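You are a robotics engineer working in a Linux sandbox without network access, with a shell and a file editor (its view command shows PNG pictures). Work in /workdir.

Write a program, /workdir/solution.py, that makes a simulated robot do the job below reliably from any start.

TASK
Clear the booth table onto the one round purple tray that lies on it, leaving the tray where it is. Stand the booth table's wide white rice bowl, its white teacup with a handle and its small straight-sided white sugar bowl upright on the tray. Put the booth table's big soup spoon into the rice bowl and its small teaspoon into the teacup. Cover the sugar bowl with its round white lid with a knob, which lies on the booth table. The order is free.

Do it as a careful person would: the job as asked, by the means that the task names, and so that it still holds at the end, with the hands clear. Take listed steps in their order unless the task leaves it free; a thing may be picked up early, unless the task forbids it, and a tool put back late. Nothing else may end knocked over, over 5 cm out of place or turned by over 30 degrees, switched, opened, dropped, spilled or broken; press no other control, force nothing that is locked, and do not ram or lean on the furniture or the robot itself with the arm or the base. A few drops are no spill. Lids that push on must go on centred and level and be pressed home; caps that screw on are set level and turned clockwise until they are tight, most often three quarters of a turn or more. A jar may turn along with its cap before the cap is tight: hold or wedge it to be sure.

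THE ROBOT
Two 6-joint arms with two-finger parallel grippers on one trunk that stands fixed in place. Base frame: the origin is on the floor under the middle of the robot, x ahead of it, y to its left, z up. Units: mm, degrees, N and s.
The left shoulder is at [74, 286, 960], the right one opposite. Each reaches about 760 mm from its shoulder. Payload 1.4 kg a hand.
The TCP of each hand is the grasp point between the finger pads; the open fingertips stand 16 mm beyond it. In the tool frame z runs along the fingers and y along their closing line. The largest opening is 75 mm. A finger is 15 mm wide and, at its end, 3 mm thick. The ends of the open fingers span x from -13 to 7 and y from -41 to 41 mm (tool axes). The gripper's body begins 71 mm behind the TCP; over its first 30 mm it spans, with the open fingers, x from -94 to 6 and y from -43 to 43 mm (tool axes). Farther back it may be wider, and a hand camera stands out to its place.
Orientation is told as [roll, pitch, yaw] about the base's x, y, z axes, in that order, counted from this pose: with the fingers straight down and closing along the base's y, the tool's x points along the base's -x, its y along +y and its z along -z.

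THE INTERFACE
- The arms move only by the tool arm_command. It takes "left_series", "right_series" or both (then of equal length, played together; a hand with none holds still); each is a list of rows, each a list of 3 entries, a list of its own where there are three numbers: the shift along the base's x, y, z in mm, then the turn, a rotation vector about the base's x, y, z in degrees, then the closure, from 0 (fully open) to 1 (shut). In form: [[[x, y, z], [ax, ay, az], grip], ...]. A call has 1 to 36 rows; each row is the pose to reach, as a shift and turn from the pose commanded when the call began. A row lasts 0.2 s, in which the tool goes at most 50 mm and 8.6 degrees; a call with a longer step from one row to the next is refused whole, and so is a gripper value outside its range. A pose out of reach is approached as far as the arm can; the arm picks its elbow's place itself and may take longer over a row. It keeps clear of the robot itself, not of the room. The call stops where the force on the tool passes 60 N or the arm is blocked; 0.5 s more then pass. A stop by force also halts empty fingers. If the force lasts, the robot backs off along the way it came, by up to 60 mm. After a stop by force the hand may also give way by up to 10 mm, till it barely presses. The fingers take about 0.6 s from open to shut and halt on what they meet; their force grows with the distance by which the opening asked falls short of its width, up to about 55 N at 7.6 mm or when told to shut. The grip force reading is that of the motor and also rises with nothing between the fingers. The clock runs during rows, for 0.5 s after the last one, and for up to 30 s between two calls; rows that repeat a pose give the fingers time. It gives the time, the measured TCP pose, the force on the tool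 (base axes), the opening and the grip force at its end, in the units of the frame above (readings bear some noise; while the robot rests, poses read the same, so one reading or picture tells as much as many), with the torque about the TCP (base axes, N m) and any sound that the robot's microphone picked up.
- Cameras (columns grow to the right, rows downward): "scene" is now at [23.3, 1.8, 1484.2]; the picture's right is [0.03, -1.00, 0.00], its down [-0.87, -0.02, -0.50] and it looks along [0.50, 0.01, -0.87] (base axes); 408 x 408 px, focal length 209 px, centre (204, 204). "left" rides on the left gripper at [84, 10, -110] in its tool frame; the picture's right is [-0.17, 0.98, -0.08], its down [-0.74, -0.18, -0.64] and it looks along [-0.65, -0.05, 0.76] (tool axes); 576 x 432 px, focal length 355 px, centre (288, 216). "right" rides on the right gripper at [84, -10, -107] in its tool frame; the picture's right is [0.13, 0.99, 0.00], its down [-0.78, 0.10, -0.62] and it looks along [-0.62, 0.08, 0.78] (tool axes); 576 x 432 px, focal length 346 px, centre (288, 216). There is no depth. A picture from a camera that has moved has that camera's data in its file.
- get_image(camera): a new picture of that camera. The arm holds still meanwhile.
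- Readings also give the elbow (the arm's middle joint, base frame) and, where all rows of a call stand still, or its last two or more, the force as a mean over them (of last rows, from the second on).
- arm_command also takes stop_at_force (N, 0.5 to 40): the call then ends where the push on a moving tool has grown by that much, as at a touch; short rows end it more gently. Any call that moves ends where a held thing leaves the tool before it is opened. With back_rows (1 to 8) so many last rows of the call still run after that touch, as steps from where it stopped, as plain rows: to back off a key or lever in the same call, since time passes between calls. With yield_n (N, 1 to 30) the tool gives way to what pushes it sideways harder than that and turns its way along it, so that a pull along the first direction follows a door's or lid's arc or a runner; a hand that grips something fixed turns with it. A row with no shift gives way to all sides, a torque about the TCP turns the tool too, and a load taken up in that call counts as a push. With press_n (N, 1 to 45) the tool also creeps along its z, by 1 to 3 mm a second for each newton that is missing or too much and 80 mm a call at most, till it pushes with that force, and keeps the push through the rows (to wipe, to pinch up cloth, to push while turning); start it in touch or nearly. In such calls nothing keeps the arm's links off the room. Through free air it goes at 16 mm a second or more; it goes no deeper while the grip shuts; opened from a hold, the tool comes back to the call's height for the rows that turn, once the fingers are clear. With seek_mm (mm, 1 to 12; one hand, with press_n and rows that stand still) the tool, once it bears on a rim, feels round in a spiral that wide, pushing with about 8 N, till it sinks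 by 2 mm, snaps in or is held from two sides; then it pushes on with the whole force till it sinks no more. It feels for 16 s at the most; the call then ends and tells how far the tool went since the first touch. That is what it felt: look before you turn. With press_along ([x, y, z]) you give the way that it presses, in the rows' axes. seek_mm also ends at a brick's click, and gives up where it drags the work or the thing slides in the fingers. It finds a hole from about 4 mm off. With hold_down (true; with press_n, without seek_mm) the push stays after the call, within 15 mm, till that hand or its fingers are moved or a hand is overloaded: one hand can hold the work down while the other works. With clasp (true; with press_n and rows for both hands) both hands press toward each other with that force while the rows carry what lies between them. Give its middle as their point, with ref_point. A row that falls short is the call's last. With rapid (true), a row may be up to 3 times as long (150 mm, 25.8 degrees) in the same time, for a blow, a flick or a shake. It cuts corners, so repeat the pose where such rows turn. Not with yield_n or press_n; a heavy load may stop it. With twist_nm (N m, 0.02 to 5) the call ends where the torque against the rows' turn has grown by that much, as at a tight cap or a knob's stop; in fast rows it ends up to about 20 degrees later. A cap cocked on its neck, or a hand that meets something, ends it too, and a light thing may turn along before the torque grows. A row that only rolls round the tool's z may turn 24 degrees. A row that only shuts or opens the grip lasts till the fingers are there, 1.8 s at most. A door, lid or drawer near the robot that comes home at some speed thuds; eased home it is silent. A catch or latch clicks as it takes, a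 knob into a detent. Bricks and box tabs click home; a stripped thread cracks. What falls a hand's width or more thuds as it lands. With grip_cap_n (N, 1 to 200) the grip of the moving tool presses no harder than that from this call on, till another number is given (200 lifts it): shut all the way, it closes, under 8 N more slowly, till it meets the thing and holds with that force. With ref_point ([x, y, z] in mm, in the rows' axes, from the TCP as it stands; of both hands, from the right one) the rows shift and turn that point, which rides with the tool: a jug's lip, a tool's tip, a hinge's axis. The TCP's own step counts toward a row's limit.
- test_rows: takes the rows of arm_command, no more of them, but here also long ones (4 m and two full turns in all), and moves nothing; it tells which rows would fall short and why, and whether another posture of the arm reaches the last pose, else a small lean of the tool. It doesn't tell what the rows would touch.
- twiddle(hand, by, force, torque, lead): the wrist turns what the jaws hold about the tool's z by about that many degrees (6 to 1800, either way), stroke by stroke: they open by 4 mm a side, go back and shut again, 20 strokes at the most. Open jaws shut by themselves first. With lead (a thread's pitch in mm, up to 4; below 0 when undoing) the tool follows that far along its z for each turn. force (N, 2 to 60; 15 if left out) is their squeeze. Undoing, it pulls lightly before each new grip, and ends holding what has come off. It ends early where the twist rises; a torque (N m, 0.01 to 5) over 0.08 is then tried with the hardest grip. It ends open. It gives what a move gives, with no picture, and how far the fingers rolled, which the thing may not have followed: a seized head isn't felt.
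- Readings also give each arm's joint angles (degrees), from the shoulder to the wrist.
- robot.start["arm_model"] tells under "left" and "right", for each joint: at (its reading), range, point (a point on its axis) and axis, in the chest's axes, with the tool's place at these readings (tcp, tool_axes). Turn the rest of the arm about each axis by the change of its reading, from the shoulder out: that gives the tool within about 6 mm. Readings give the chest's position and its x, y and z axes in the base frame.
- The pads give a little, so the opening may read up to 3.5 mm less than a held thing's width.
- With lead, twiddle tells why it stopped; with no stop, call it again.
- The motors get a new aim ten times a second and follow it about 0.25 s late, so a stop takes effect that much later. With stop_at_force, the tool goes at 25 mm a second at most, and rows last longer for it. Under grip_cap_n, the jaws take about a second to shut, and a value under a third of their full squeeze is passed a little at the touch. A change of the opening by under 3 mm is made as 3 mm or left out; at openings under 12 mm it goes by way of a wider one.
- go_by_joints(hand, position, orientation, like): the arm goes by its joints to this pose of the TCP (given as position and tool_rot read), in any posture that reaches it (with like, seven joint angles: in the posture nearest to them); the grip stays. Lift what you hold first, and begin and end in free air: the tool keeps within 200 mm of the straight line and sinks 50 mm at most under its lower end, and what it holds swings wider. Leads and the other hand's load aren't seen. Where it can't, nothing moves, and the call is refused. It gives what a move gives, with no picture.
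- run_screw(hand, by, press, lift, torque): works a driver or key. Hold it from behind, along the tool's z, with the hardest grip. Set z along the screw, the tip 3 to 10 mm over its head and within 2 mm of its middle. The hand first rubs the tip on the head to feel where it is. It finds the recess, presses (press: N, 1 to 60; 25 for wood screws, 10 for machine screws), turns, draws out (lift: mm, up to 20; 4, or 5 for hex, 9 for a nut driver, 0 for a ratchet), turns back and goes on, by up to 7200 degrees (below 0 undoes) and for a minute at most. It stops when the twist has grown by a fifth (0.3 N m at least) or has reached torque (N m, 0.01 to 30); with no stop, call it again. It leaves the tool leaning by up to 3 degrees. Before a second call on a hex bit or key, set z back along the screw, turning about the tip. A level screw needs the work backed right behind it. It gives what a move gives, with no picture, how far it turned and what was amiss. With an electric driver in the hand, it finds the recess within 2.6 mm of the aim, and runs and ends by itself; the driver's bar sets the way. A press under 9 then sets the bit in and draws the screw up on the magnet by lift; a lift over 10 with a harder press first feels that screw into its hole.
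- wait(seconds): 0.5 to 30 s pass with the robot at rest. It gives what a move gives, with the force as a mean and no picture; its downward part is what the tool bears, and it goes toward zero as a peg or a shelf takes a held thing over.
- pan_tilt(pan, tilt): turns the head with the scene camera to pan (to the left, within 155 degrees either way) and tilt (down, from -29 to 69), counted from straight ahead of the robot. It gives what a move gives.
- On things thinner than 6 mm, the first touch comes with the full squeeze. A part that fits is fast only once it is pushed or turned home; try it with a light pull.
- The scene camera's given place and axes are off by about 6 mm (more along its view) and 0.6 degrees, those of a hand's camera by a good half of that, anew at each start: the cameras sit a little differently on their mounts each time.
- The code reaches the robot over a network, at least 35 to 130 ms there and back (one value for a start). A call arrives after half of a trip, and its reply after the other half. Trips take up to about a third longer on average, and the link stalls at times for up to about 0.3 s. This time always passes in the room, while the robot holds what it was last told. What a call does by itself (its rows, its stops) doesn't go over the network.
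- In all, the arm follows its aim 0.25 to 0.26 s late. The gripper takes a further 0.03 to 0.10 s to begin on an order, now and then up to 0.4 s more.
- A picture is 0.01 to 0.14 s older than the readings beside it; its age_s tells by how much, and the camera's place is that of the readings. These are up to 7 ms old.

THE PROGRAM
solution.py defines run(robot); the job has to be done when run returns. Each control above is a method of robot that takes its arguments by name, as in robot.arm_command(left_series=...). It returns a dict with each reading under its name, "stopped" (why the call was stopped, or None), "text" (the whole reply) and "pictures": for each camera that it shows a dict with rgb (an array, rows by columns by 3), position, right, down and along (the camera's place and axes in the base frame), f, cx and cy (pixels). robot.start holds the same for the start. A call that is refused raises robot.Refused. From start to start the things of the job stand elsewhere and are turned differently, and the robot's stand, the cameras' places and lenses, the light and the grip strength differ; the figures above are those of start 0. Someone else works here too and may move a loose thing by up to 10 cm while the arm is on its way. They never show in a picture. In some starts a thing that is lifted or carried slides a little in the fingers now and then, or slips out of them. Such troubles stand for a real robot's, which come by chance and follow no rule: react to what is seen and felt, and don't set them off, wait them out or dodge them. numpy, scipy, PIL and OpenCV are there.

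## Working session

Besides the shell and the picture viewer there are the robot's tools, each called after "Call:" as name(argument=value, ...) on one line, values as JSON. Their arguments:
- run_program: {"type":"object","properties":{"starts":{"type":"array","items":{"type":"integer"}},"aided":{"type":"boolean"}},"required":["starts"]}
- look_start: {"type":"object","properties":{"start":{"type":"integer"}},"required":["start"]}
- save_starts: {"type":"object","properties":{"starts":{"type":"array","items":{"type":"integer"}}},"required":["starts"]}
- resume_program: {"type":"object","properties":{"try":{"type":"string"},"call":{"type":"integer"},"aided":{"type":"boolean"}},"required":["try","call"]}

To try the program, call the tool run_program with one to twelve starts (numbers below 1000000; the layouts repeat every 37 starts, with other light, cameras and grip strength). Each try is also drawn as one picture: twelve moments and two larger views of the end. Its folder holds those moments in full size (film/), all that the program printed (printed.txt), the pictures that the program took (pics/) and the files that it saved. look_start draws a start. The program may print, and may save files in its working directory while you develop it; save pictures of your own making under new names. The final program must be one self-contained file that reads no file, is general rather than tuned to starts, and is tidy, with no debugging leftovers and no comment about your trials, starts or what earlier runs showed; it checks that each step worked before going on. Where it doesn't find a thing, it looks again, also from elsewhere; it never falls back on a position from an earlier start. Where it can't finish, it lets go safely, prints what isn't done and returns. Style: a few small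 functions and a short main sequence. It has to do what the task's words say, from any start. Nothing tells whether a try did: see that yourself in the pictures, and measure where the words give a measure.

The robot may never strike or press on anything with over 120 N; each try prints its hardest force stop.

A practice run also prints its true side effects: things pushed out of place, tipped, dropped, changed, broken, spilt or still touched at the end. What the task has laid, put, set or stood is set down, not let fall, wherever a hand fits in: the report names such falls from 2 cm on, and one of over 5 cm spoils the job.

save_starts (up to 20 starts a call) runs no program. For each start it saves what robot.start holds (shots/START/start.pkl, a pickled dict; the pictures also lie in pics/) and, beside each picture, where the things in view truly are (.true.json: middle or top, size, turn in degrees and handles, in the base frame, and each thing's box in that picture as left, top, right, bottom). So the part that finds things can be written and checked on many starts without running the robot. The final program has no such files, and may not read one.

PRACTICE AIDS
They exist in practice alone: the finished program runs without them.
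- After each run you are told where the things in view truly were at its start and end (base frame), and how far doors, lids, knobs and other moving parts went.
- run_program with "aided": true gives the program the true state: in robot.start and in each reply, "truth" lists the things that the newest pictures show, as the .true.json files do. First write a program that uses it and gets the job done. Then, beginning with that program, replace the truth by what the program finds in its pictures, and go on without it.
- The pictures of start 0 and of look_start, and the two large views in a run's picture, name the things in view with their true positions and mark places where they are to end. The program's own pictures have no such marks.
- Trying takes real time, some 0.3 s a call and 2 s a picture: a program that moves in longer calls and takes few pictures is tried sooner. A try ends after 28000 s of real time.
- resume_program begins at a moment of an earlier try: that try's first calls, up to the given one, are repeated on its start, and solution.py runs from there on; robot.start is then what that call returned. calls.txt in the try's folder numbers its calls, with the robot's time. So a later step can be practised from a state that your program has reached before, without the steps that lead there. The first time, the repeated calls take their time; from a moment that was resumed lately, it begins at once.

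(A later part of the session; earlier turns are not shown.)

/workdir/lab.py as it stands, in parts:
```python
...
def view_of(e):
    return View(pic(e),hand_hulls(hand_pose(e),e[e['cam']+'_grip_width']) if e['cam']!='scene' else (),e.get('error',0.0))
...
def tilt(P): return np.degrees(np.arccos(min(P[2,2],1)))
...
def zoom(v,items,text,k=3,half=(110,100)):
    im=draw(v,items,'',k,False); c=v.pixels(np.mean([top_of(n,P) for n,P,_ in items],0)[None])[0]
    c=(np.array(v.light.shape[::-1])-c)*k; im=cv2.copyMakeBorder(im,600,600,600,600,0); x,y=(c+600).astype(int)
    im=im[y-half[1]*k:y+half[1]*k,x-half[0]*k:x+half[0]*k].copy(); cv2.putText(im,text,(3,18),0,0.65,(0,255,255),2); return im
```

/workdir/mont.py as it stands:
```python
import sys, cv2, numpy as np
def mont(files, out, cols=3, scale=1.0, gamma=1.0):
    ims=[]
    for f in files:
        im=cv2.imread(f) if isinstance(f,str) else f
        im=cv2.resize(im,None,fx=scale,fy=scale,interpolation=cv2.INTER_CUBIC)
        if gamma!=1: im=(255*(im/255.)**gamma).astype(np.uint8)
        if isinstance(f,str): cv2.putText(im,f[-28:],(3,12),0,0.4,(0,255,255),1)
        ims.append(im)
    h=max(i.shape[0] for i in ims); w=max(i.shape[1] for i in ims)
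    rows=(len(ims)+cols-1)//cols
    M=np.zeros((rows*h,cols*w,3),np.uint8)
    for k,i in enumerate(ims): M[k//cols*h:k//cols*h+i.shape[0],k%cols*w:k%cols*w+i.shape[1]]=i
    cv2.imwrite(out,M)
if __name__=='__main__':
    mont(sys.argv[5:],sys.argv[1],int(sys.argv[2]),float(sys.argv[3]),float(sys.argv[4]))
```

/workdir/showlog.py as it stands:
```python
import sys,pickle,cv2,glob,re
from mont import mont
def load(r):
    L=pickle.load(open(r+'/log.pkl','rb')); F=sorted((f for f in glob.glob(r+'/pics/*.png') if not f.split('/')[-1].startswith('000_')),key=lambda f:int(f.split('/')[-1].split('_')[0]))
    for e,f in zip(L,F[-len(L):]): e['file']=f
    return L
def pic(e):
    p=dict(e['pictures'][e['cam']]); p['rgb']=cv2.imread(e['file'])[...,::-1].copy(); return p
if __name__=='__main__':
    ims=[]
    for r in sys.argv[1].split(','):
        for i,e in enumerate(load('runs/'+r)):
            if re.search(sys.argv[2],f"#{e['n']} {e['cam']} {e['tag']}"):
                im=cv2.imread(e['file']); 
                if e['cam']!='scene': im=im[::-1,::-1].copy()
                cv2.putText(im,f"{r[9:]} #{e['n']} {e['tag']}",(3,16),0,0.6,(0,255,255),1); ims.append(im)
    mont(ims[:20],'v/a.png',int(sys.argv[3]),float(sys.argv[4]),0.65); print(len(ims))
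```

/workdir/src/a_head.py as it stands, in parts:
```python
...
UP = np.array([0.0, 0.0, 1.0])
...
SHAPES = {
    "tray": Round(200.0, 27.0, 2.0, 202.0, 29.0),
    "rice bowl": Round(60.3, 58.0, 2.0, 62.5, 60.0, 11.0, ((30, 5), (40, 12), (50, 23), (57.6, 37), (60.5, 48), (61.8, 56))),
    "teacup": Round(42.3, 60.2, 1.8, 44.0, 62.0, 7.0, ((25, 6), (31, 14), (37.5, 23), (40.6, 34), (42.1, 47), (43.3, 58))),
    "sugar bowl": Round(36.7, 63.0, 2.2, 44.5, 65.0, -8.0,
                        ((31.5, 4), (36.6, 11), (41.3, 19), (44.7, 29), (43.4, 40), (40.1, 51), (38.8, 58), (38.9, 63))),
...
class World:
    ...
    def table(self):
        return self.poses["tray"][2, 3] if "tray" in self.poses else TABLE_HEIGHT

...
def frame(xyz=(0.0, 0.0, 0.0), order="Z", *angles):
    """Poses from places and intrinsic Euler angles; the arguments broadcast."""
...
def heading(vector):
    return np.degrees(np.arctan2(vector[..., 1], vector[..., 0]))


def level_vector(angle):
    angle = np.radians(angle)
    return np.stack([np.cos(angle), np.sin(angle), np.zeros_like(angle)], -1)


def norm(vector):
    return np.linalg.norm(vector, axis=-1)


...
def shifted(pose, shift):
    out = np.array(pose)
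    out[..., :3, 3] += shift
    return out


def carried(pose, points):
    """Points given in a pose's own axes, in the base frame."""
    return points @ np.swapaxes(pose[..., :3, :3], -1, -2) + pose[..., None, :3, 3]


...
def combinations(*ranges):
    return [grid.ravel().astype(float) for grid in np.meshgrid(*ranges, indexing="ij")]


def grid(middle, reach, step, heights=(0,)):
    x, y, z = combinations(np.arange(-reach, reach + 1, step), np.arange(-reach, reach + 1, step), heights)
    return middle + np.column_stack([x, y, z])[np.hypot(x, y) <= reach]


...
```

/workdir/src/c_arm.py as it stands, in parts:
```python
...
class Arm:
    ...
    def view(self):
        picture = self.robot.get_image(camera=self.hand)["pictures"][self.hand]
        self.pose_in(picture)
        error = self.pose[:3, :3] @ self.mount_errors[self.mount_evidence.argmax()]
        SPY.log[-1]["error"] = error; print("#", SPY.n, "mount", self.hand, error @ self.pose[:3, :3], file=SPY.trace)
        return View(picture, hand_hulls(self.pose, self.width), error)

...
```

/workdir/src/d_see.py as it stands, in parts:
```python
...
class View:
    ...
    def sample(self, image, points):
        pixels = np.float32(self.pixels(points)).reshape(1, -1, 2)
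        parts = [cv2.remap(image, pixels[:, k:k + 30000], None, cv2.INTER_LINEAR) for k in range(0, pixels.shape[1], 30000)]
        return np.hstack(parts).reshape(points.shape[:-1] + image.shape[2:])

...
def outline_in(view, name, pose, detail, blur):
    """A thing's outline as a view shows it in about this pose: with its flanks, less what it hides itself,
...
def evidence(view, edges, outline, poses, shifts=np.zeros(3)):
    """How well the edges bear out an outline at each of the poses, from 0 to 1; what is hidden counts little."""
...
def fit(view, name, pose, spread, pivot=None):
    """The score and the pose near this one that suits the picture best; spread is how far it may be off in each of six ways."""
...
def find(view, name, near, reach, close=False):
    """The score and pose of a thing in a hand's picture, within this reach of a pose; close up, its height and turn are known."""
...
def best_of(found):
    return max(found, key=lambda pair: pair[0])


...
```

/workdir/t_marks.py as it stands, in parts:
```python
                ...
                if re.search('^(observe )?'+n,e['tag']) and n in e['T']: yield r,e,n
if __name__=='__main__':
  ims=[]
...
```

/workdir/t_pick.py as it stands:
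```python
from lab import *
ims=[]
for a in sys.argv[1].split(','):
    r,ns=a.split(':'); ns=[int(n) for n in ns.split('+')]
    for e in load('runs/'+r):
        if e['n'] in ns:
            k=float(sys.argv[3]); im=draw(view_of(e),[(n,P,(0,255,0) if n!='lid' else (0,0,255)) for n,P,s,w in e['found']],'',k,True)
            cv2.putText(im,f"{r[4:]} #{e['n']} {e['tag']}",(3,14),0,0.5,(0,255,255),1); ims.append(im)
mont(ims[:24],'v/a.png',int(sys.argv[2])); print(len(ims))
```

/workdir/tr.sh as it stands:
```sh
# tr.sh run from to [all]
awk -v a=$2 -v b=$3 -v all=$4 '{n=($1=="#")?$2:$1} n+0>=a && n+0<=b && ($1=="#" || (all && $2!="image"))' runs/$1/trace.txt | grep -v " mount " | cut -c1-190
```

Call:
run_program(starts=[25,62,61,10,16,22], aided=true)

```text
start 25: the program ran to its end; ended at 1041 s after 378 calls; force stops 0; side effects: none; picture: runs/023_start25/film.png
truly, at the start (base frame, mm): used rice bowl middle [523.0, -177.0, 789.0], turned 110.0 degrees; tray top [791.0, -78.0, 763.0], turned 131.0 degrees; used teacup middle [478.0, 80.0, 790.0], turned -24.0 degrees; sugar bowl middle [381.0, 8.0, 792.0], turned 39.0 degrees; sugar bowl lid middle [604.0, -336.0, 778.0], turned 39.0 degrees; used soup spoon middle [493.0, 211.0, 768.0], turned -37.0 degrees; teaspoon middle [391.0, 146.0, 766.0], turned 29.0 degrees; ordering sticker middle [605.0, -367.0, 759.0], turned -46.0 degrees
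truly, at the end (base frame, mm): used rice bowl middle [706.0, 9.0, 793.0], turned 166.0 degrees; tray top [791.0, -78.0, 763.0], turned 131.0 degrees; used teacup middle [697.0, -143.0, 794.0], turned -30.0 degrees; sugar bowl middle [478.0, 30.0, 792.0], turned 101.0 degrees; sugar bowl lid middle [604.0, -336.0, 778.0], turned 39.0 degrees; used soup spoon middle [726.0, 57.0, 817.0], turned -102.0 degrees; teaspoon middle [693.0, -168.0, 818.0], turned 98.0 degrees; bamboo caddy middle [-35.0, 870.0, 779.0], turned 39.0 degrees
  !! 19 ['stopped in row 6 (right hand): the held thing left the tool; the commanded pose is now the measured one']
20    stayed [-0.2  0.2  0. ]
20 Trouble: the right arm stopped: stopped in row 6 (right hand): the held thing left the tool; the commanded pose is now the measured one
51 Trouble: the sugar bowl is nowhere to be seen
79 Trouble: the sugar bowl is nowhere to be seen
120 Trouble: the rice bowl is not where it should be
160 Trouble: the teaspoon is not where it should be
186 Trouble: the teaspoon is not where it should be
226 Trouble: the teaspoon is not where it should be
237 Trouble: the teaspoon is not where it should be
254 Trouble: the fingers missed the teaspoon
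  !! 277 ['stopped in row 13 (right hand): the held thing left the tool; the commanded pose is now the measured one']
278    stayed [-0.3  0.3 -0.1]
278 Trouble: the right arm stopped: stopped in row 13 (right hand): the held thing left the tool; the commanded pose is now the measured one
332 Trouble: the teaspoon is not where it should be
Not done: the sugar bowl is not on the tray.
Not done: the lid is not on the sugar bowl.
real 1905s

start 62: the program ran to its end; ended at 451 s after 219 calls; force stops 0; side effects: none; picture: runs/023_start62/film.png
truly, at the start (base frame, mm): used rice bowl middle [523.0, -177.0, 789.0], turned 110.0 degrees; tray top [791.0, -78.0, 763.0], turned 131.0 degrees; used teacup middle [478.0, 80.0, 790.0], turned -24.0 degrees; sugar bowl middle [381.0, 8.0, 792.0], turned 39.0 degrees; sugar bowl lid middle [604.0, -336.0, 778.0], turned 39.0 degrees; used soup spoon middle [493.0, 211.0, 768.0], turned -37.0 degrees; teaspoon middle [391.0, 146.0, 766.0], turned 29.0 degrees; ordering sticker middle [605.0, -367.0, 759.0], turned -46.0 degrees
truly, at the end (base frame, mm): used rice bowl middle [728.0, 29.0, 793.0], turned 122.0 degrees; tray top [791.0, -78.0, 763.0], turned 131.0 degrees; used teacup middle [768.0, -206.0, 794.0], turned -33.0 degrees; sugar bowl middle [671.0, -102.0, 796.0], turned 39.0 degrees; sugar bowl lid middle [672.0, -101.0, 839.0], turned 39.0 degrees; used soup spoon middle [739.0, 77.0, 817.0], turned -97.0 degrees
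129    lid gape 1.0 score 0.70 [ 3.1  3.5 -1.1] [ 1.  1. 43.]
172 Trouble: the teaspoon is not where it should be
real 605s

start 61: the program ran to its end; ended at 524 s after 257 calls; force stops 0; side effects: none; picture: runs/023_start61/film.png
truly, at the start (base frame, mm): used rice bowl middle [474.0, -250.0, 784.0], turned -81.0 degrees; tray top [777.0, -115.0, 758.0], turned 38.0 degrees; used teacup middle [304.0, -66.0, 785.0], turned 108.0 degrees; sugar bowl middle [457.0, 27.0, 787.0], turned -59.0 degrees; sugar bowl lid middle [619.0, -365.0, 773.0], turned 41.0 degrees; used soup spoon middle [607.0, 168.0, 763.0], turned 34.0 degrees; teaspoon middle [404.0, 155.0, 761.0], turned 144.0 degrees
truly, at the end (base frame, mm): used rice bowl middle [755.0, -236.0, 788.0], turned -85.0 degrees; tray top [777.0, -115.0, 758.0], turned 38.0 degrees; used teacup middle [696.0, -7.0, 789.0], turned 57.0 degrees; sugar bowl middle [652.0, -139.0, 791.0], turned -59.0 degrees; sugar bowl lid middle [652.0, -139.0, 834.0], turned 41.0 degrees; used soup spoon middle [763.0, -284.0, 812.0], turned 93.0 degrees; teaspoon middle [697.0, -48.0, 812.0], turned 105.0 degrees
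133    lid gape 1.7 score 0.73 [ 2.5 -1.   0.4] [ 0.  0. 43.]
real 695s

start 10: the program ran to its end; ended at 588 s after 271 calls; force stops 0; side effects: none; picture: runs/023_start10/film.png
truly, at the start (base frame, mm): used rice bowl middle [446.0, -183.0, 783.0], turned -113.0 degrees; tray top [709.0, -40.0, 757.0], turned 50.0 degrees; used teacup middle [450.0, 171.0, 784.0], turned -91.0 degrees; sugar bowl middle [319.0, 57.0, 785.0], turned 56.0 degrees; sugar bowl lid middle [559.0, -286.0, 771.0], turned 38.0 degrees; used soup spoon middle [540.0, 363.0, 762.0], turned 136.0 degrees; teaspoon middle [192.0, 201.0, 760.0], turned -6.0 degrees; ordering sticker middle [559.0, -317.0, 753.0], turned -46.0 degrees
truly, at the end (base frame, mm): used rice bowl middle [622.0, 55.0, 787.0], turned -72.0 degrees; tray top [709.0, -40.0, 757.0], turned 50.0 degrees; used teacup middle [669.0, -164.0, 788.0], turned -165.0 degrees; sugar bowl middle [584.0, -79.0, 789.0], turned 43.0 degrees; sugar bowl lid middle [586.0, -80.0, 833.0], turned 43.0 degrees; used soup spoon middle [666.0, 76.0, 810.0], turned -154.0 degrees; teaspoon middle [709.0, -147.0, 811.0], turned -152.0 degrees
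147    lid gape 1.3 score 0.69 [ 0.8 -1.7  0.6] [ 2. -1. 44.]
187 Trouble: the teaspoon is not where it should be
real 802s

start 16: the program ran to its end; ended at 435 s after 203 calls; force stops 0; side effects: none; picture: runs/023_start16/film.png
truly, at the start (base frame, mm): used rice bowl middle [508.0, -174.0, 787.0], turned -16.0 degrees; tray top [750.0, 33.0, 761.0], turned 63.0 degrees; used teacup middle [384.0, 120.0, 788.0], turned 136.0 degrees; sugar bowl middle [413.0, -54.0, 790.0], turned 175.0 degrees; sugar bowl lid middle [630.0, -269.0, 776.0], turned 45.0 degrees; used soup spoon middle [517.0, 256.0, 767.0], turned 151.0 degrees; teaspoon middle [257.0, 170.0, 765.0], turned 59.0 degrees
truly, at the end (base frame, mm): used rice bowl middle [734.0, 156.0, 791.0], turned -8.0 degrees; tray top [750.0, 33.0, 761.0], turned 63.0 degrees; used teacup middle [619.0, 41.0, 792.0], turned -125.0 degrees; sugar bowl middle [667.0, -57.0, 794.0], turned 175.0 degrees; sugar bowl lid middle [667.0, -58.0, 837.0], turned 46.0 degrees; used soup spoon middle [727.0, 108.0, 815.0], turned 84.0 degrees; teaspoon middle [649.0, 24.0, 819.0], turned 111.0 degrees
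125    lid gape 2.2 score 0.69 [1.6 2.5 0.2] [ 0. -1. 43.]
real 584s

start 22: the program ran to its end; ended at 501 s after 237 calls; force stops 0; side effects: none; picture: runs/023_start22/film.png
truly, at the start (base frame, mm): used rice bowl middle [500.0, -213.0, 778.0], turned 25.0 degrees; tray top [752.0, -46.0, 752.0], turned 55.0 degrees; used teacup middle [380.0, -78.0, 779.0], turned -7.0 degrees; sugar bowl middle [406.0, 142.0, 780.0], turned -6.0 degrees; sugar bowl lid middle [637.0, -326.0, 766.0], turned 46.0 degrees; used soup spoon middle [478.0, 313.0, 757.0], turned -100.0 degrees; teaspoon middle [247.0, 212.0, 755.0], turned 58.0 degrees
truly, at the end (base frame, mm): used rice bowl middle [663.0, 33.0, 782.0], turned 68.0 degrees; tray top [752.0, -46.0, 752.0], turned 55.0 degrees; used teacup middle [721.0, -172.0, 783.0], turned -24.0 degrees; sugar bowl middle [629.0, -83.0, 784.0], turned -5.0 degrees; sugar bowl lid middle [629.0, -84.0, 828.0], turned 47.0 degrees; used soup spoon middle [667.0, 81.0, 805.0], turned -92.0 degrees; teaspoon middle [743.0, -165.0, 807.0], turned -164.0 degrees
121    lid gape 1.4 score 0.73 [-0.7 -0.3 -0.6] [ 0. -1. 44.]
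real 662s
```

```bash
cd /workdir && bash tr.sh 023_start25 6 19 1 | cut -c1-170;  bash tr.sh 023_start25 20 40; echo;  bash tr.sh 023_start62 165 182; python3 t_pick.py 023_start25:26+28+30,023_start62:168+169+170+171+172+179+180+181 3 1
```

```text
#   6 observe teacup 0.81 [470.4  92.6 797.1] yaw 0 tilt [1.7 1.6] ([478.0, 80.0, 790.0], -24.0, 0, [759.0, 821.0])
#   6 handle teacup 0.76 [471.2  91.7 797.1] yaw -24 tilt [0. 0.] ([478.0, 80.0, 790.0], -24.0, 0, [759.0, 821.0])
# 6 MOVE sugar bowl right 1.4  [-0.  8. 42.] [-0.  8. 42.]
7 29.3 r 13 [ 148.2 -152.   -22.2] [614.1, -142.8, 910.0] [21.9, -26.9, -11.2] F [10.5, 1.9, 0.4] w 74.9 0.0 
#   8 observe tray 0.62 [798.  -79.8 783.7] yaw -0 tilt [ 1.8 -1.2] ([791.0, -78.0, 773.0], 131.0, 0, [759.0, 788.0])
9 32.8 r 9 [-266.7  108.1   68.7] [352.9, -35.1, 987.3] [10.0, -9.5, -1.8] F [6.7, 5.1, 1.6] w 74.9 0.1 
#   10 observe sugar bowl 0.81 [383.8  19.4 801.1] yaw -0 tilt [ 1.9 -1.9] ([381.0, 8.0, 792.0], 39.0, 0, [759.0, 824.0])
11 35.5 r 6 [ -29.6   91.  -111.7] [320.9, 54.6, 882.4] [11.5, -41.4, -7.4] F [0.8, 2.2, 2.1] w 35.8 0.0 
#   12 observe sugar bowl 0.74 [376.1  22.6 798.3] yaw -0 tilt [ 4.  -1.6] ([381.0, 8.0, 792.0], 39.0, 0, [759.0, 824.0])
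13 38.1 r 6 [ 54.    5.7 -26.4] [373.1, 58.5, 853.9] [10.7, -41.7, -7.1] F [-4.4, -5.3, 1.4] w 35.8 0.0 
#   14 observe sugar bowl 0.63 [378.4  19.9 797.2] yaw -0 tilt [ 4.  -1.8] ([381.0, 8.0, 792.0], 39.0, 0, [759.0, 824.0])
15 40.2 r 4 [ -0.5  -6.6 -11.5] [374.4, 56.0, 847.3] [11.1, -41.5, -7.5] F [-1.0, 1.0, 2.1] w 35.8 0.1 
16 41.8 r 5 [  0.4  -1.  -23.7] [374.2, 55.9, 821.5] [10.5, -41.4, -7.1] F [-1.1, -0.8, 2.2] w 35.8 0.0 
17 43.1 r 3 [0. 0. 0.] [373.7, 56.0, 820.9] [10.7, -41.4, -7.1] F [-0.4, 0.9, 1.2] w 7.4 57.1 
#   17 gripped 7.4 sugar bowl 0.00 [376.7  18.1 797. ] yaw 0 tilt [0.  0.1] ([379.0, 9.0, 794.0], 38.0, 6, [756.0, 833.0])
18 45.3 r 8 [ 6.5  8.8 45.6] [373.8, 55.5, 845.7] [10.6, -41.1, -7.0] F [0.8, 1.1, -5.2] w 7.4 56.9 
19 47.5 r 17 [ 278.6 -120.7   10.6] [440.0, 51.8, 915.9] [13.5, -43.4, -9.4] F [0.3, 0.0, -0.4] w 0.0 43.9 ['stopped in row 6 (right hand): the held thing left the tool; 
# 20    stayed [-0.2  0.2  0. ]
# 20 Trouble: the right arm stopped: stopped in row 6 (right hand): the held thing left the tool; the commanded pose is now the measured one
# 26    head error [ 7.1 15.8 36.1]
#   26 survey teacup 0.64 [482.8 106.2 795.4] yaw 0 tilt [0. 0.] ([487.0, 86.0, 790.0], -30.0, 0, [759.0, 821.0])
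#   26 survey rice bowl 0.64 [ 533.8 -172.1  794.4] yaw 0 tilt [0. 0.] ([523.0, -177.0, 789.0], 110.0, 0, [759.0, 819.0])
#   28 observe sugar bowl 0.26 [335.4 -37.4 771.3] yaw 0 tilt [-0. -0.] ([357.0, 85.0, 800.0], 27.0, 59, [741.0, 860.0])
#   30 observe sugar bowl 0.20 [ 515.9 -268.7  777.2] yaw -0 tilt [ 1.2 -0.3] ([357.0, 85.0, 800.0], 27.0, 59, [741.0, 860.0])
#   32 observe sugar bowl 0.16 [ 492.9 -256.3  795.5] yaw -0 tilt [-1.1  1.1] ([357.0, 85.0, 800.0], 27.0, 59, [741.0, 860.0])
#   40 observe sugar bowl 0.26 [356.6  85.  818.1] yaw 0 tilt [-2.  -0.9] ([357.0, 85.0, 800.0], 27.0, 59, [741.0, 860.0])

#   167 down True teaspoon 0.00 [ 748.2 -176.6  835. ] yaw -58 tilt [ 59.3 -43.1] ([749.0, -175.0, 824.0], -60.0, 72, [761.0, 888.0])
#   172 observe teacup 0.80 [ 760.7 -200.6  805.4] yaw -30 tilt [ 0.4 -0.5] ([768.0, -206.0, 794.0], -33.0, 0, [763.0, 825.0])
#   172 observe teaspoon 0.33 [ 748.  -172.4  830.2] yaw -74 tilt [46.1  1.3] ([748.0, -170.0, 818.0], -74.0, 44, [764.0, 871.0])
# 172 Trouble: the teaspoon is not where it should be
# 178    head error [-20.8   8.4  36.9]
#   178 survey rice bowl 0.67 [735.9  37.5 800.5] yaw 0 tilt [0. 0.] ([728.0, 29.0, 793.0], 122.0, 0, [763.0, 823.0])
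#   180 observe teacup 0.79 [ 762.4 -196.3  810. ] yaw -30 tilt [ 2.2 -2.5] ([768.0, -206.0, 794.0], -33.0, 0, [763.0, 825.0])
#   180 observe teaspoon 0.48 [ 752.7 -165.4  830.9] yaw -74 tilt [41.8 10.6] ([748.0, -170.0, 818.0], -74.0, 44, [764.0, 871.0])
5
```

View /workdir/v/a.png

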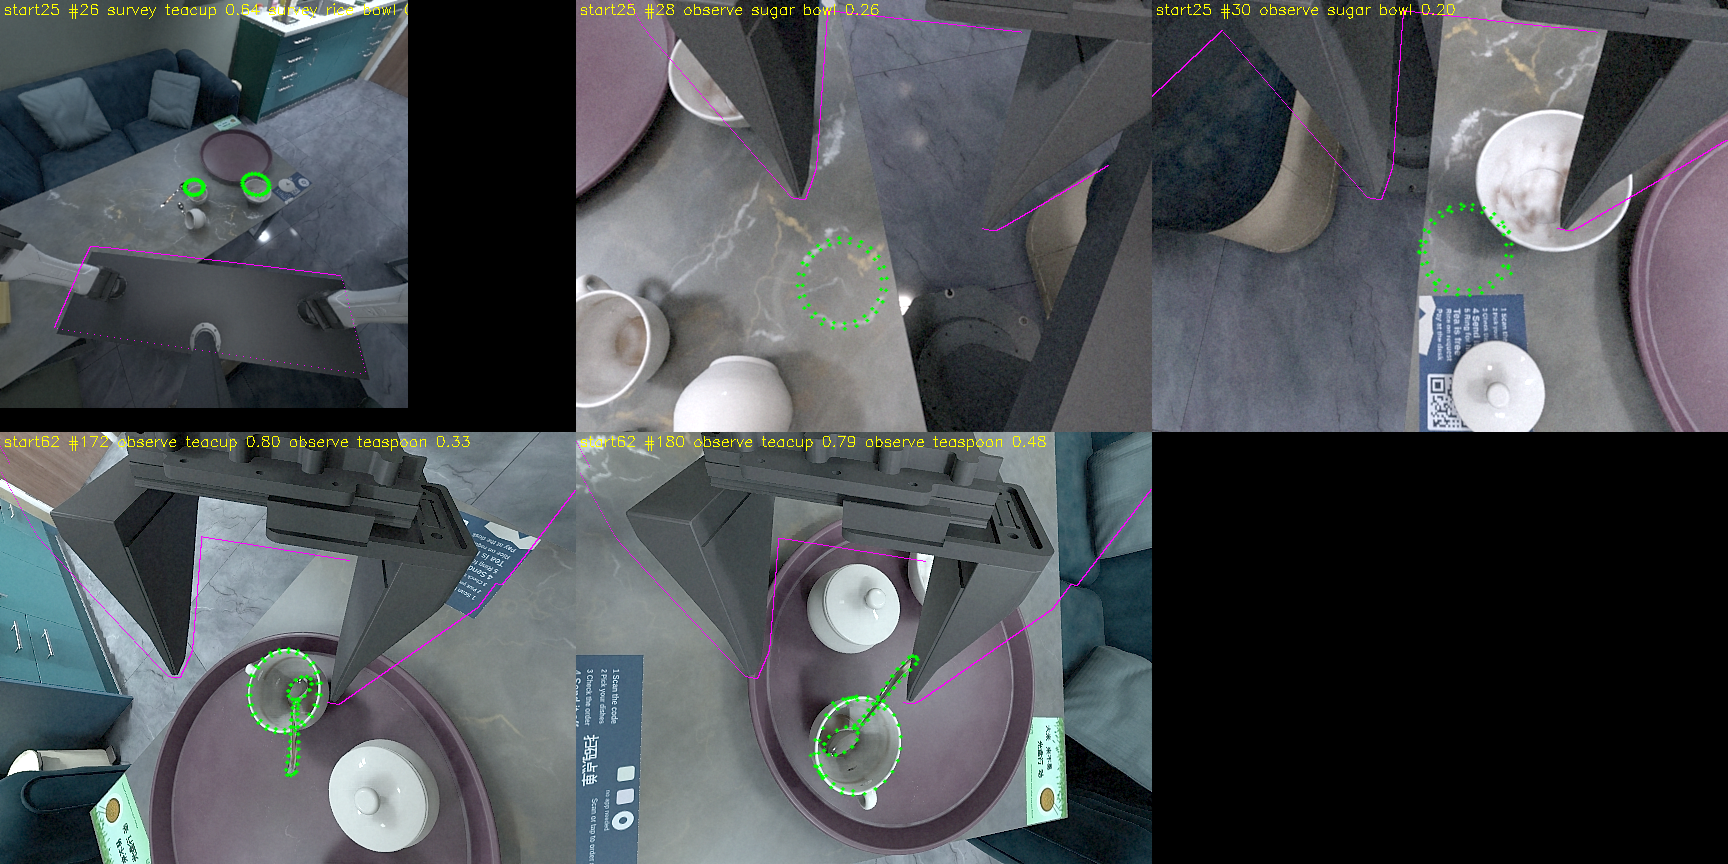

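```bash
cd /workdir && cp -r src src_023 && cat > t_ly.py <<'EOF'
from lab import *
def find_lying(view, name, point):
    """The score and pose of a dish that has tipped over at about this point of the table."""
    shape = SHAPES[name]
    poses = frame(point + 0.62 * shape.top * UP, "ZY", *combinations(range(0, 360, 24), (25, 55, 80))) @ frame(-shape.top / 2 * UP)
    scale, shifts = view.scale(point), grid(0, 60, 4)
    edges, guesses = view.edges(view.light, 2.5 / scale), []
    for pose in poses:
        scores = evidence(view, edges, outline_in(view, name, pose, 1, 2.5), pose, shifts[:, None])
        guesses.append((scores.max(), shifted(pose, shifts[scores.argmax()])))
    guesses.sort(key=lambda pair: -pair[0])
    return best_of(fit(view, name, guess, (4, 4, 5, 7, 7, 0)) for _, guess in guesses[:3])
if __name__=='__main__':
  ims=[]
  for e in load('runs/023_start25'):
    t=e['T']['sugar bowl']
    if e['cam']=='scene' or t['tilt']<20: continue
    v=view_of(e); c=np.array(t['centre'])
    if v.sample(v.shown,c+35*level_vector(np.arange(0,360,30.))).mean()<0.75: continue
    t0=time.time(); s,P=find_lying(v,'sugar bowl',c*(1,1,0)+(15,-10,765)); print(e['n'],'%.2f'%s,carried(P,32*UP[None])[0],'tilt %.0f dir %.0f'%(tilt(P),heading(P[:3,2])),c,t['tilt'],'d %.0f'%norm(v.eye-c),'%.1fs'%(time.time()-t0), 'upright %.2f'%find(v,'sugar bowl',frame(c*(1,1,0)+765*UP),40)[0],'cup %.2f'%find_lying(v,'teacup',c*(1,1,0)+(15,-10,765))[0])
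    ims.append(zoom(v,[('sugar bowl',P,(0,255,0))],'%d %.2f'%(e['n'],s),2,(100,100)))
  mont(ims[:8],'v/a.png',4)
EOF
python3 t_ly.py; grep -h "sugar" runs/023_start25/trace.txt | sed -E 's/^# +([0-9]+).*\((\[.*)/\1 \2/' | awk '{k=$2$3$4} k!=p {print} {p=k}' | head -20
```

```text
35 0.56 [413.9  47.4 801.9] tilt 76 dir 115 [357.  85. 800.] 59 d 402 0.8s upright 0.23 cup 0.53
38 0.69 [336.7  99.7 797.5] tilt 18 dir -32 [357.  85. 800.] 59 d 406 0.7s upright 0.41 cup 0.45
40 0.74 [360.2  79.4 804.4] tilt 60 dir 121 [357.  85. 800.] 59 d 315 0.8s upright 0.26 cup 0.49
51 0.70 [358.2 102.4 806.3] tilt 66 dir 120 [357.  85. 800.] 59 d 331 0.8s upright 0.35 cup 0.52
59 0.73 [361.9  97.8 814.2] tilt 60 dir 118 [357.  85. 800.] 59 d 370 0.8s upright 0.26 cup 0.51
64 0.58 [356.2  74.9 795.7] tilt 61 dir 120 [357.  85. 800.] 59 d 362 0.8s upright 0.35 cup 0.54
66 0.66 [336.3 120.7 813. ] tilt 68 dir -77 [357.  85. 800.] 59 d 412 0.7s upright 0.30 cup 0.44
70 0.74 [351.1  73.1 802.1] tilt 60 dir 119 [357.  85. 800.] 59 d 340 0.8s upright 0.29 cup 0.55
89 0.76 [357.5 105.2 805.7] tilt 57 dir 120 [357.  85. 800.] 59 d 270 0.8s upright 0.29 cup 0.45
91 0.41 [356.9 108.4 802.5] tilt 78 dir 50 [357.  85. 800.] 59 d 155 0.8s upright 0.26 cup 0.37
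157 0.71 [353.9  78.2 802.2] tilt 60 dir 120 [357.  85. 800.] 59 d 288 0.9s upright 0.39 cup 0.51
160 0.71 [354.7 100.9 805.4] tilt 56 dir 119 [357.  85. 800.] 59 d 264 0.8s upright 0.30 cup 0.51
168 0.74 [355.9  96.5 803. ] tilt 57 dir 119 [357.  85. 800.] 59 d 274 0.8s upright 0.23 cup 0.50
179 0.61 [355.3  72.4 810.6] tilt 61 dir 122 [357.  85. 800.] 59 d 397 0.7s upright 0.28 cup 0.41
183 0.71 [354.4  76.5 799.9] tilt 60 dir 121 [357.  85. 800.] 59 d 284 0.8s upright 0.40 cup 0.58
186 0.63 [352.3 101.2 805.9] tilt 56 dir 119 [357.  85. 800.] 59 d 258 0.8s upright 0.28 cup 0.45
194 0.74 [351.4  99.1 805.2] tilt 55 dir 120 [357.  85. 800.] 59 d 271 0.9s upright 0.25 cup 0.52
201 0.75 [359.7  82.1 803.2] tilt 60 dir 121 [357.  85. 800.] 59 d 313 0.8s upright 0.35 cup 0.61
207 0.62 [356.   73.  809.3] tilt 61 dir 122 [357.  85. 800.] 59 d 394 0.7s upright 0.29 cup 0.38
223 0.69 [354.6  76.2 801.9] tilt 60 dir 120 [357.  85. 800.] 59 d 278 0.8s upright 0.40 cup 0.57
226 0.71 [356.   98.9 804.5] tilt 57 dir 119 [357.  85. 800.] 59 d 262 0.9s upright 0.31 cup 0.46
234 0.75 [353.9  76.5 800.9] tilt 60 dir 120 [357.  85. 800.] 59 d 284 1.0s upright 0.43 cup 0.60
237 0.65 [353.9 100.6 806.1] tilt 56 dir 120 [357.  85. 800.] 59 d 237 0.8s upright 0.30 cup 0.47
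245 0.62 [355.2  85.2 804.7] tilt 87 dir -140 [357.  85. 800.] 59 d 269 0.8s upright 0.40 cup 0.59
248 0.62 [350.1 101.9 808.5] tilt 55 dir 121 [357.  85. 800.] 59 d 259 0.9s upright 0.39 cup 0.46
250 0.46 [368.1  98.5 805. ] tilt 62 dir 50 [379.  90. 800.] 59 d 152 0.9s upright 0.29 cup 0.37
4 [381.0, 8.0, 792.0], 39.0, 0, [759.0, 824.0])
# 6 MOVE sugar bowl right 1.4  [-0.  8. 42.] [-0.  8. 42.]
10 [381.0, 8.0, 792.0], 39.0, 0, [759.0, 824.0])
17 [379.0, 9.0, 794.0], 38.0, 6, [756.0, 833.0])
#   survey sugar bowl none
28 [357.0, 85.0, 800.0], 27.0, 59, [741.0, 860.0])
# 51 Trouble: the sugar bowl is nowhere to be seen
#   survey sugar bowl none
59 [357.0, 85.0, 800.0], 27.0, 59, [741.0, 860.0])
# 79 Trouble: the sugar bowl is nowhere to be seen
#   survey sugar bowl none
260 [478.0, 30.0, 792.0], 101.0, 0, [759.0, 824.0])
```

View /workdir/v/a.png

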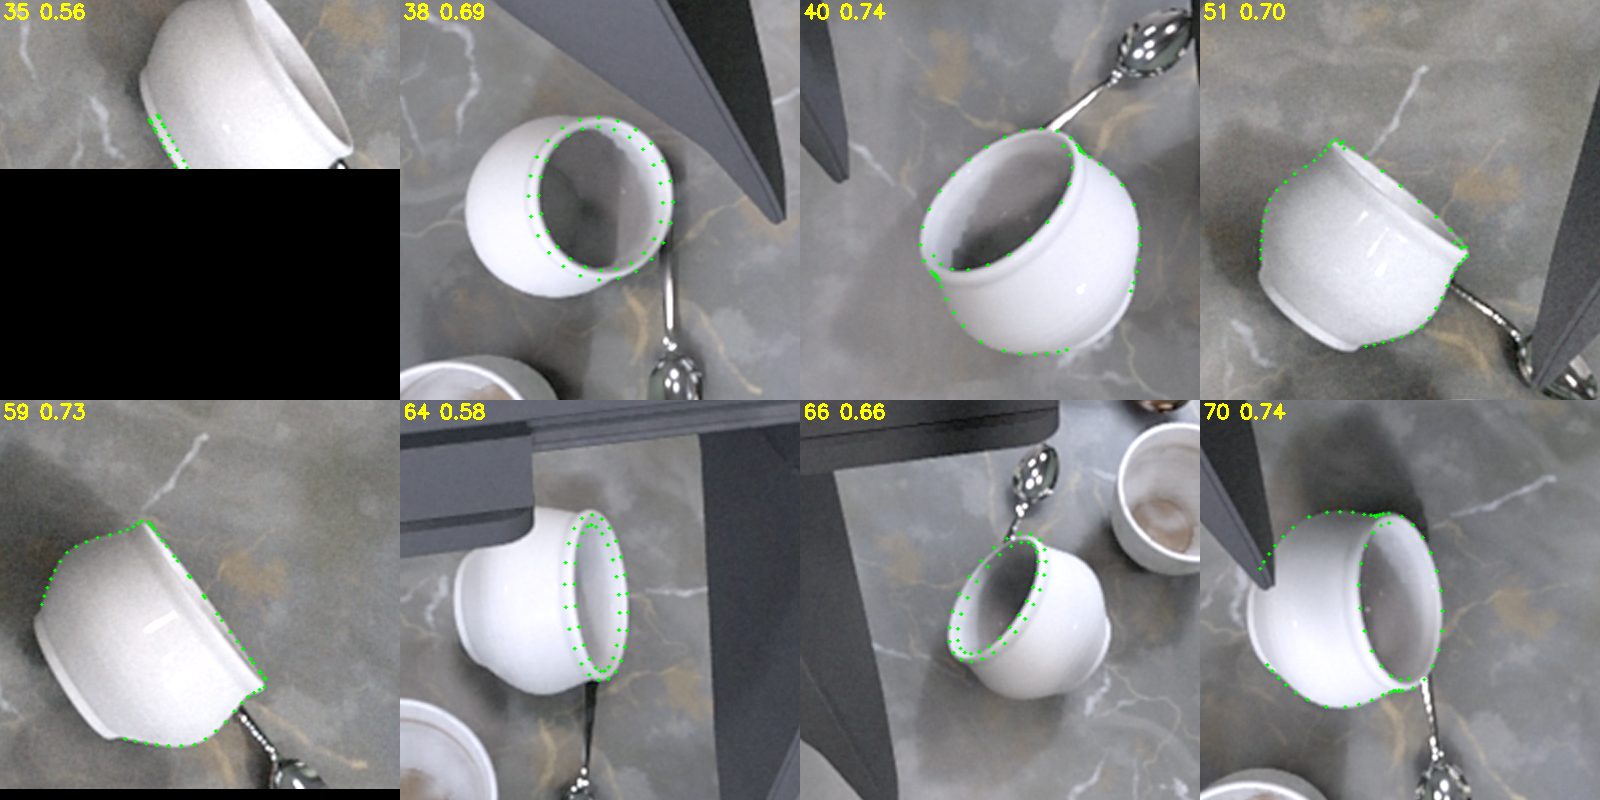

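```bash
cd /workdir && ls && wc -l src/*.py && cat src/a_head.py
```

```text
base.py
build.sh
e1.py
e18.py
e19.py
e2.py
e20.py
e21.py
e22.py
e23.py
e24.py
e25.py
e26.py
e3.py
e4.py
e5.py
e6.py
e7.py
ed.py
kin.py
lab.py
mont.py
pics
probe.py
q.py
runs
s0.txt
s1.txt
shots
showlog.py
simplan.py
sl.py
solution.py
src
src_012
src_013
src_017
src_021
src_023
src_old
start0
t_body.py
t_cal.py
t_cal2.py
t_ease.py
t_f0.py
t_f1.py
t_f2.py
t_f3.py
t_far.py
t_fric.py
t_hand.py
t_hang.py
t_held.py
t_id.py
t_in.py
t_knob.py
t_lag.py
t_lag2.py
t_lag3.py
t_lid.py
t_lid2.py
t_lidfp.py
t_load.py
t_load2.py
t_ly.py
t_marks.py
t_pick.py
t_prof.py
t_round.py
t_s2.py
t_scene.py
t_seat.py
t_seq.py
t_sfit.py
t_side.py
t_spoon.py
t_tilt.py
t_way.py
tr.sh
truth.py
v
vis.py
  228 src/a_head.py
  297 src/b_plan.py
  142 src/c_arm.py
  305 src/d_see.py
   59 src/dev.py
  448 src/e_job.py
 1479 total
"""Clears the booth table onto its tray: three dishes, the sugar bowl's lid and two spoons.

Lengths are in mm, angles in degrees, weights in N; poses are 4x4 matrices in the base frame.
"""
import itertools
from collections import Counter
from contextlib import suppress
from dataclasses import dataclass, field

import cv2
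import numpy as np
from scipy import interpolate, ndimage, spatial
from scipy.spatial.transform import Rotation

UP = np.array([0.0, 0.0, 1.0])
SHOULDERS = {"left": np.array([60.0, 300.0, 960.0]), "right": np.array([60.0, -300.0, 960.0])}
SHOULDER_OUT, UPPER_ARM, FOREARM, WRIST, ELBOW_BEND = 20.0, 264.0, 252.2, 74.0, 13.76
SHOULDER_SIZE = 110.0
WRIST_IN_TOOL = np.array([-44.0, 0.0, -166.3])
JOINT_RANGES = {hand: np.array([base, (-85, 115), (27, 168), (-85.5, 85.5), (-85, 85), (-115, 115)]).T
                for hand, base in (("left", (-74, 145)), ("right", (-145, 74)))}
JOINT_LAG = np.array([0.21, 0.8, 0.39, 0.34, 0.35, 0.22])
JOINT_STIFFNESS = np.array([24.4, 24.4, 24.4, 3.05, 3.05, 3.05])
PLATE_MIDDLE, PLATE_HALF = np.array([40.0, 0.0, 827.0]), np.array([122.0, 435.0, 25.0])
MAX_OPENING, KNOB_OPENING, GRASP_OPENING, PLATE_MARGIN, HAND_WEIGHT = 75.0, 48.0, 36.0, 16.0, 0.23


@dataclass(frozen=True)
class Round:
    """A round thing: the radius, height and half thickness of its rim, its widest radius, its top,
    the slant of its wall at the rim, and its profile as (radius, height) from the foot up."""
    rim: float
    height: float
    lip: float
    radius: float
    top: float
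    flare: float = 0.0
    profile: tuple = ()


@dataclass(frozen=True)
class Spoon:
    """A spoon lies along its x axis, head ahead; pitch and seat tell how it rests in its dish."""
    length: float
    top: float
    head: tuple
    handle: tuple
    grip_at: float
    pitch: float
    seat: tuple


SHAPES = {
    "tray": Round(200.0, 27.0, 2.0, 202.0, 29.0),
    "rice bowl": Round(60.3, 58.0, 2.0, 62.5, 60.0, 11.0, ((30, 5), (40, 12), (50, 23), (57.6, 37), (60.5, 48), (61.8, 56))),
    "teacup": Round(42.3, 60.2, 1.8, 44.0, 62.0, 7.0, ((25, 6), (31, 14), (37.5, 23), (40.6, 34), (42.1, 47), (43.3, 58))),
    "sugar bowl": Round(36.7, 63.0, 2.2, 44.5, 65.0, -8.0,
                        ((31.5, 4), (36.6, 11), (41.3, 19), (44.7, 29), (43.4, 40), (40.1, 51), (38.8, 58), (38.9, 63))),
    "lid": Round(36.4, 8.7, 2.0, 39.0, 36.0, 0.0, ((32.5, 1), (32.5, 5), (37.4, 7), (38.4, 8.7), (37.4, 10.5), (30.5, 13.1),
                                                   (19.7, 16), (7.9, 17.7), (5.1, 22), (8.2, 26.3), (9.8, 31))),
    "teaspoon": Spoon(140.0, 14.0, (22.0, 14.0), (4.3, 2.0), -30.0, 52.0, (2.0, 33.0)),
    "soup spoon": Spoon(177.0, 18.0, (23.5, 22.2), (5.7, 2.6), -42.0, 35.0, (5.0, 28.0)),
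}
WEIGHTS = {"rice bowl": 2.85, "teacup": 1.55, "sugar bowl": 1.9, "lid": 0.5, "teaspoon": 0.1, "soup spoon": 0.2}
DISHES = ("rice bowl", "teacup", "sugar bowl")
SPOONS = ("teaspoon", "soup spoon")
HOMES = {"lid": "sugar bowl", "teaspoon": "teacup", "soup spoon": "rice bowl"}
JOB = DISHES + tuple(HOMES)
TABLE_HEIGHT, TRAY_FLOOR, TRAY_USABLE, TRAY_FLAT = 750.0, 4.0, 132.0, 150.0
LID_SEAT, KNOB_HEIGHT = 58.0, 31.0
LEAST_SCORE = {"tray": 0.25, "lid": 0.5, **dict.fromkeys(DISHES, 0.5), **dict.fromkeys(SPOONS, 0.38)}
LEAST_SPOT, LEAST_HANDLE, CLOSE_UP = 0.4, 0.62, 0.65
ANY_HEIGHT, KNOWN_HEIGHT = (-14, -5, 4, 13, 22), range(-12, 13, 3)
MAX_TRIES, MAX_STEPS = 8, 26


class Failed(Exception):
    """A step did not work."""


@dataclass
class World:
    """What is known: each thing's pose, the bare places on the table, and the tool poses that led to nothing."""
    poses: dict = field(default_factory=dict)
    bare: np.ndarray = field(default_factory=lambda: np.empty((0, 3)))
    failed: list = field(default_factory=list)

    @property
    def table(self):
        return self.poses["tray"][2, 3] if "tray" in self.poses else TABLE_HEIGHT

    def is_raised(self, name):
        """Whether a lid or spoon is known to lie on or in a dish."""
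        return name in self.poses and self.poses[name][2, 3] > self.table + 35

    def shift(self, by):
        """Each camera and posture sees the whole table a little elsewhere."""
        self.poses = {name: shifted(pose, by) for name, pose in self.poses.items()}
        self.bare = self.bare + by


# ---------------------------------------------------------------- geometry

def frame(xyz=(0.0, 0.0, 0.0), order="Z", *angles):
    """Poses from places and intrinsic Euler angles; the arguments broadcast."""
    xyz = np.asarray(xyz, float)
    *angles, _ = np.broadcast_arrays(*(angles or (0.0,)), xyz[..., 0])
    turn = Rotation.from_euler(order, np.stack(angles, -1).reshape(-1, len(order)), degrees=True)
    out = np.zeros(angles[0].shape + (4, 4))
    out[..., :3, :3] = turn.as_matrix().reshape(angles[0].shape + (3, 3))
    out[..., :3, 3], out[..., 3, 3] = xyz, 1.0
    return out


def tool(xyz, yaw, side, lean):
    """Tool poses: lean points the fingers away from the camera's side, side along their closing line."""
    return frame(xyz, "ZXY", yaw, side, 180.0 - np.asarray(lean))


def tool_angles(pose):
    yaw, side, pitch = Rotation.from_matrix(pose[:3, :3]).as_euler("ZXY", degrees=True)
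    return np.array([yaw, side, wrap(180.0 - pitch)])


def wrap(angle):
    return (angle + 180.0) % 360.0 - 180.0


def heading(vector):
    return np.degrees(np.arctan2(vector[..., 1], vector[..., 0]))


def level_vector(angle):
    angle = np.radians(angle)
    return np.stack([np.cos(angle), np.sin(angle), np.zeros_like(angle)], -1)


def norm(vector):
    return np.linalg.norm(vector, axis=-1)


def unit(vector):
    return vector / (norm(vector)[..., None] + 1e-9)


def place(pose):
    return pose[..., :3, 3]


def apart(a, b):
    """The level distance between two poses."""
    return norm(a[..., :2, 3] - b[..., :2, 3])


def shifted(pose, shift):
    out = np.array(pose)
    out[..., :3, 3] += shift
    return out


def carried(pose, points):
    """Points given in a pose's own axes, in the base frame."""
    return points @ np.swapaxes(pose[..., :3, :3], -1, -2) + pose[..., None, :3, 3]


def top_of(name, pose):
    """The middle of a rim, of the lid's knob or of a spoon."""
    return carried(pose, (8.0 if name in SPOONS else KNOB_HEIGHT if name == "lid" else SHAPES[name].height) * UP[None])[0]


def turn_between(a, b):
    return Rotation.from_matrix(b[..., :3, :3] @ np.swapaxes(a[..., :3, :3], -1, -2)).as_rotvec(degrees=True)


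def stepped(pose, shift, turn):
    out = shifted(pose, shift)
    out[:3, :3] = Rotation.from_rotvec(turn, degrees=True).as_matrix() @ pose[:3, :3]
    return out


def tilt_between(a, b):
    """The turn that brings the z axis of one pose to that of another."""
    axis = np.cross(a[:3, 2], b[:3, 2])
    return unit(axis) * np.degrees(np.arctan2(norm(axis), a[:3, 2] @ b[:3, 2]))


def combinations(*ranges):
    return [grid.ravel().astype(float) for grid in np.meshgrid(*ranges, indexing="ij")]


def grid(middle, reach, step, heights=(0,)):
    x, y, z = combinations(np.arange(-reach, reach + 1, step), np.arange(-reach, reach + 1, step), heights)
    return middle + np.column_stack([x, y, z])[np.hypot(x, y) <= reach]


def joints_of(hand, pose):
    """The joint angles for tool poses; beyond reach the elbow comes out straight."""
    x, y, z = (pose[..., :3, k] for k in range(3))
    wrist = place(pose) + pose[..., :3, :3] @ WRIST_IN_TOOL - SHOULDERS[hand]
    out = level_vector(heading(wrist))
    pitch = np.arctan2((z * out).sum(-1), z[..., 2]) % (2 * np.pi)
    swing = np.arcsin(np.clip((z * np.cross(UP, out)).sum(-1), -1, 1))
    back = np.cos(pitch)[..., None] * out - np.sin(pitch)[..., None] * UP
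    roll = np.arctan2((back * y).sum(-1), (back * x).sum(-1))
    far = norm(wrist[..., :2]) - SHOULDER_OUT - WRIST * np.sin(pitch)
    high = wrist[..., 2] - WRIST * np.cos(pitch)
    bend = np.arccos(np.clip((far ** 2 + high ** 2 - UPPER_ARM ** 2 - FOREARM ** 2) / (2 * UPPER_ARM * FOREARM), -1, 1))
    shoulder = np.arctan2(far, high) - np.arctan2(FOREARM * np.sin(bend), UPPER_ARM + FOREARM * np.cos(bend))
    elbow = bend + np.radians(ELBOW_BEND)
    return np.degrees(np.stack([np.radians(heading(wrist)), shoulder, elbow, pitch - shoulder - elbow, swing, roll], -1))


def pose_of(hand, joints):
    """The tool poses for joint angles."""
    base, shoulder, elbow, wrist, swing, roll = np.moveaxis(joints, -1, 0)
    return (frame(SHOULDERS[hand], "Z", base) @ frame((SHOULDER_OUT, 0, 0), "Y", shoulder)
            @ frame(UPPER_ARM * UP, "Y", elbow - ELBOW_BEND) @ frame(FOREARM * UP, "Y", wrist + ELBOW_BEND)
            @ frame(WRIST * UP, "XZ", -swing, -roll) @ frame(-WRIST_IN_TOOL))


def within_reach(hand, path, margin=0.0):
    """The same poses, drawn toward the shoulder or tipped where a joint would come within this margin of its limit."""
    pulls = np.arange(0, 160, 4.0)
    inward = level_vector(heading(SHOULDERS[hand] - place(path)))
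    joints = joints_of(hand, np.array([shifted(path, pull * inward) for pull in pulls]))
    allowed = np.clip(joints, JOINT_RANGES[hand][0] + margin, JOINT_RANGES[hand][1] - margin)
    best = (norm(joints - allowed) + pulls[:, None] / 10).argmin(0)
    return pose_of(hand, allowed[best, range(len(path))])
```

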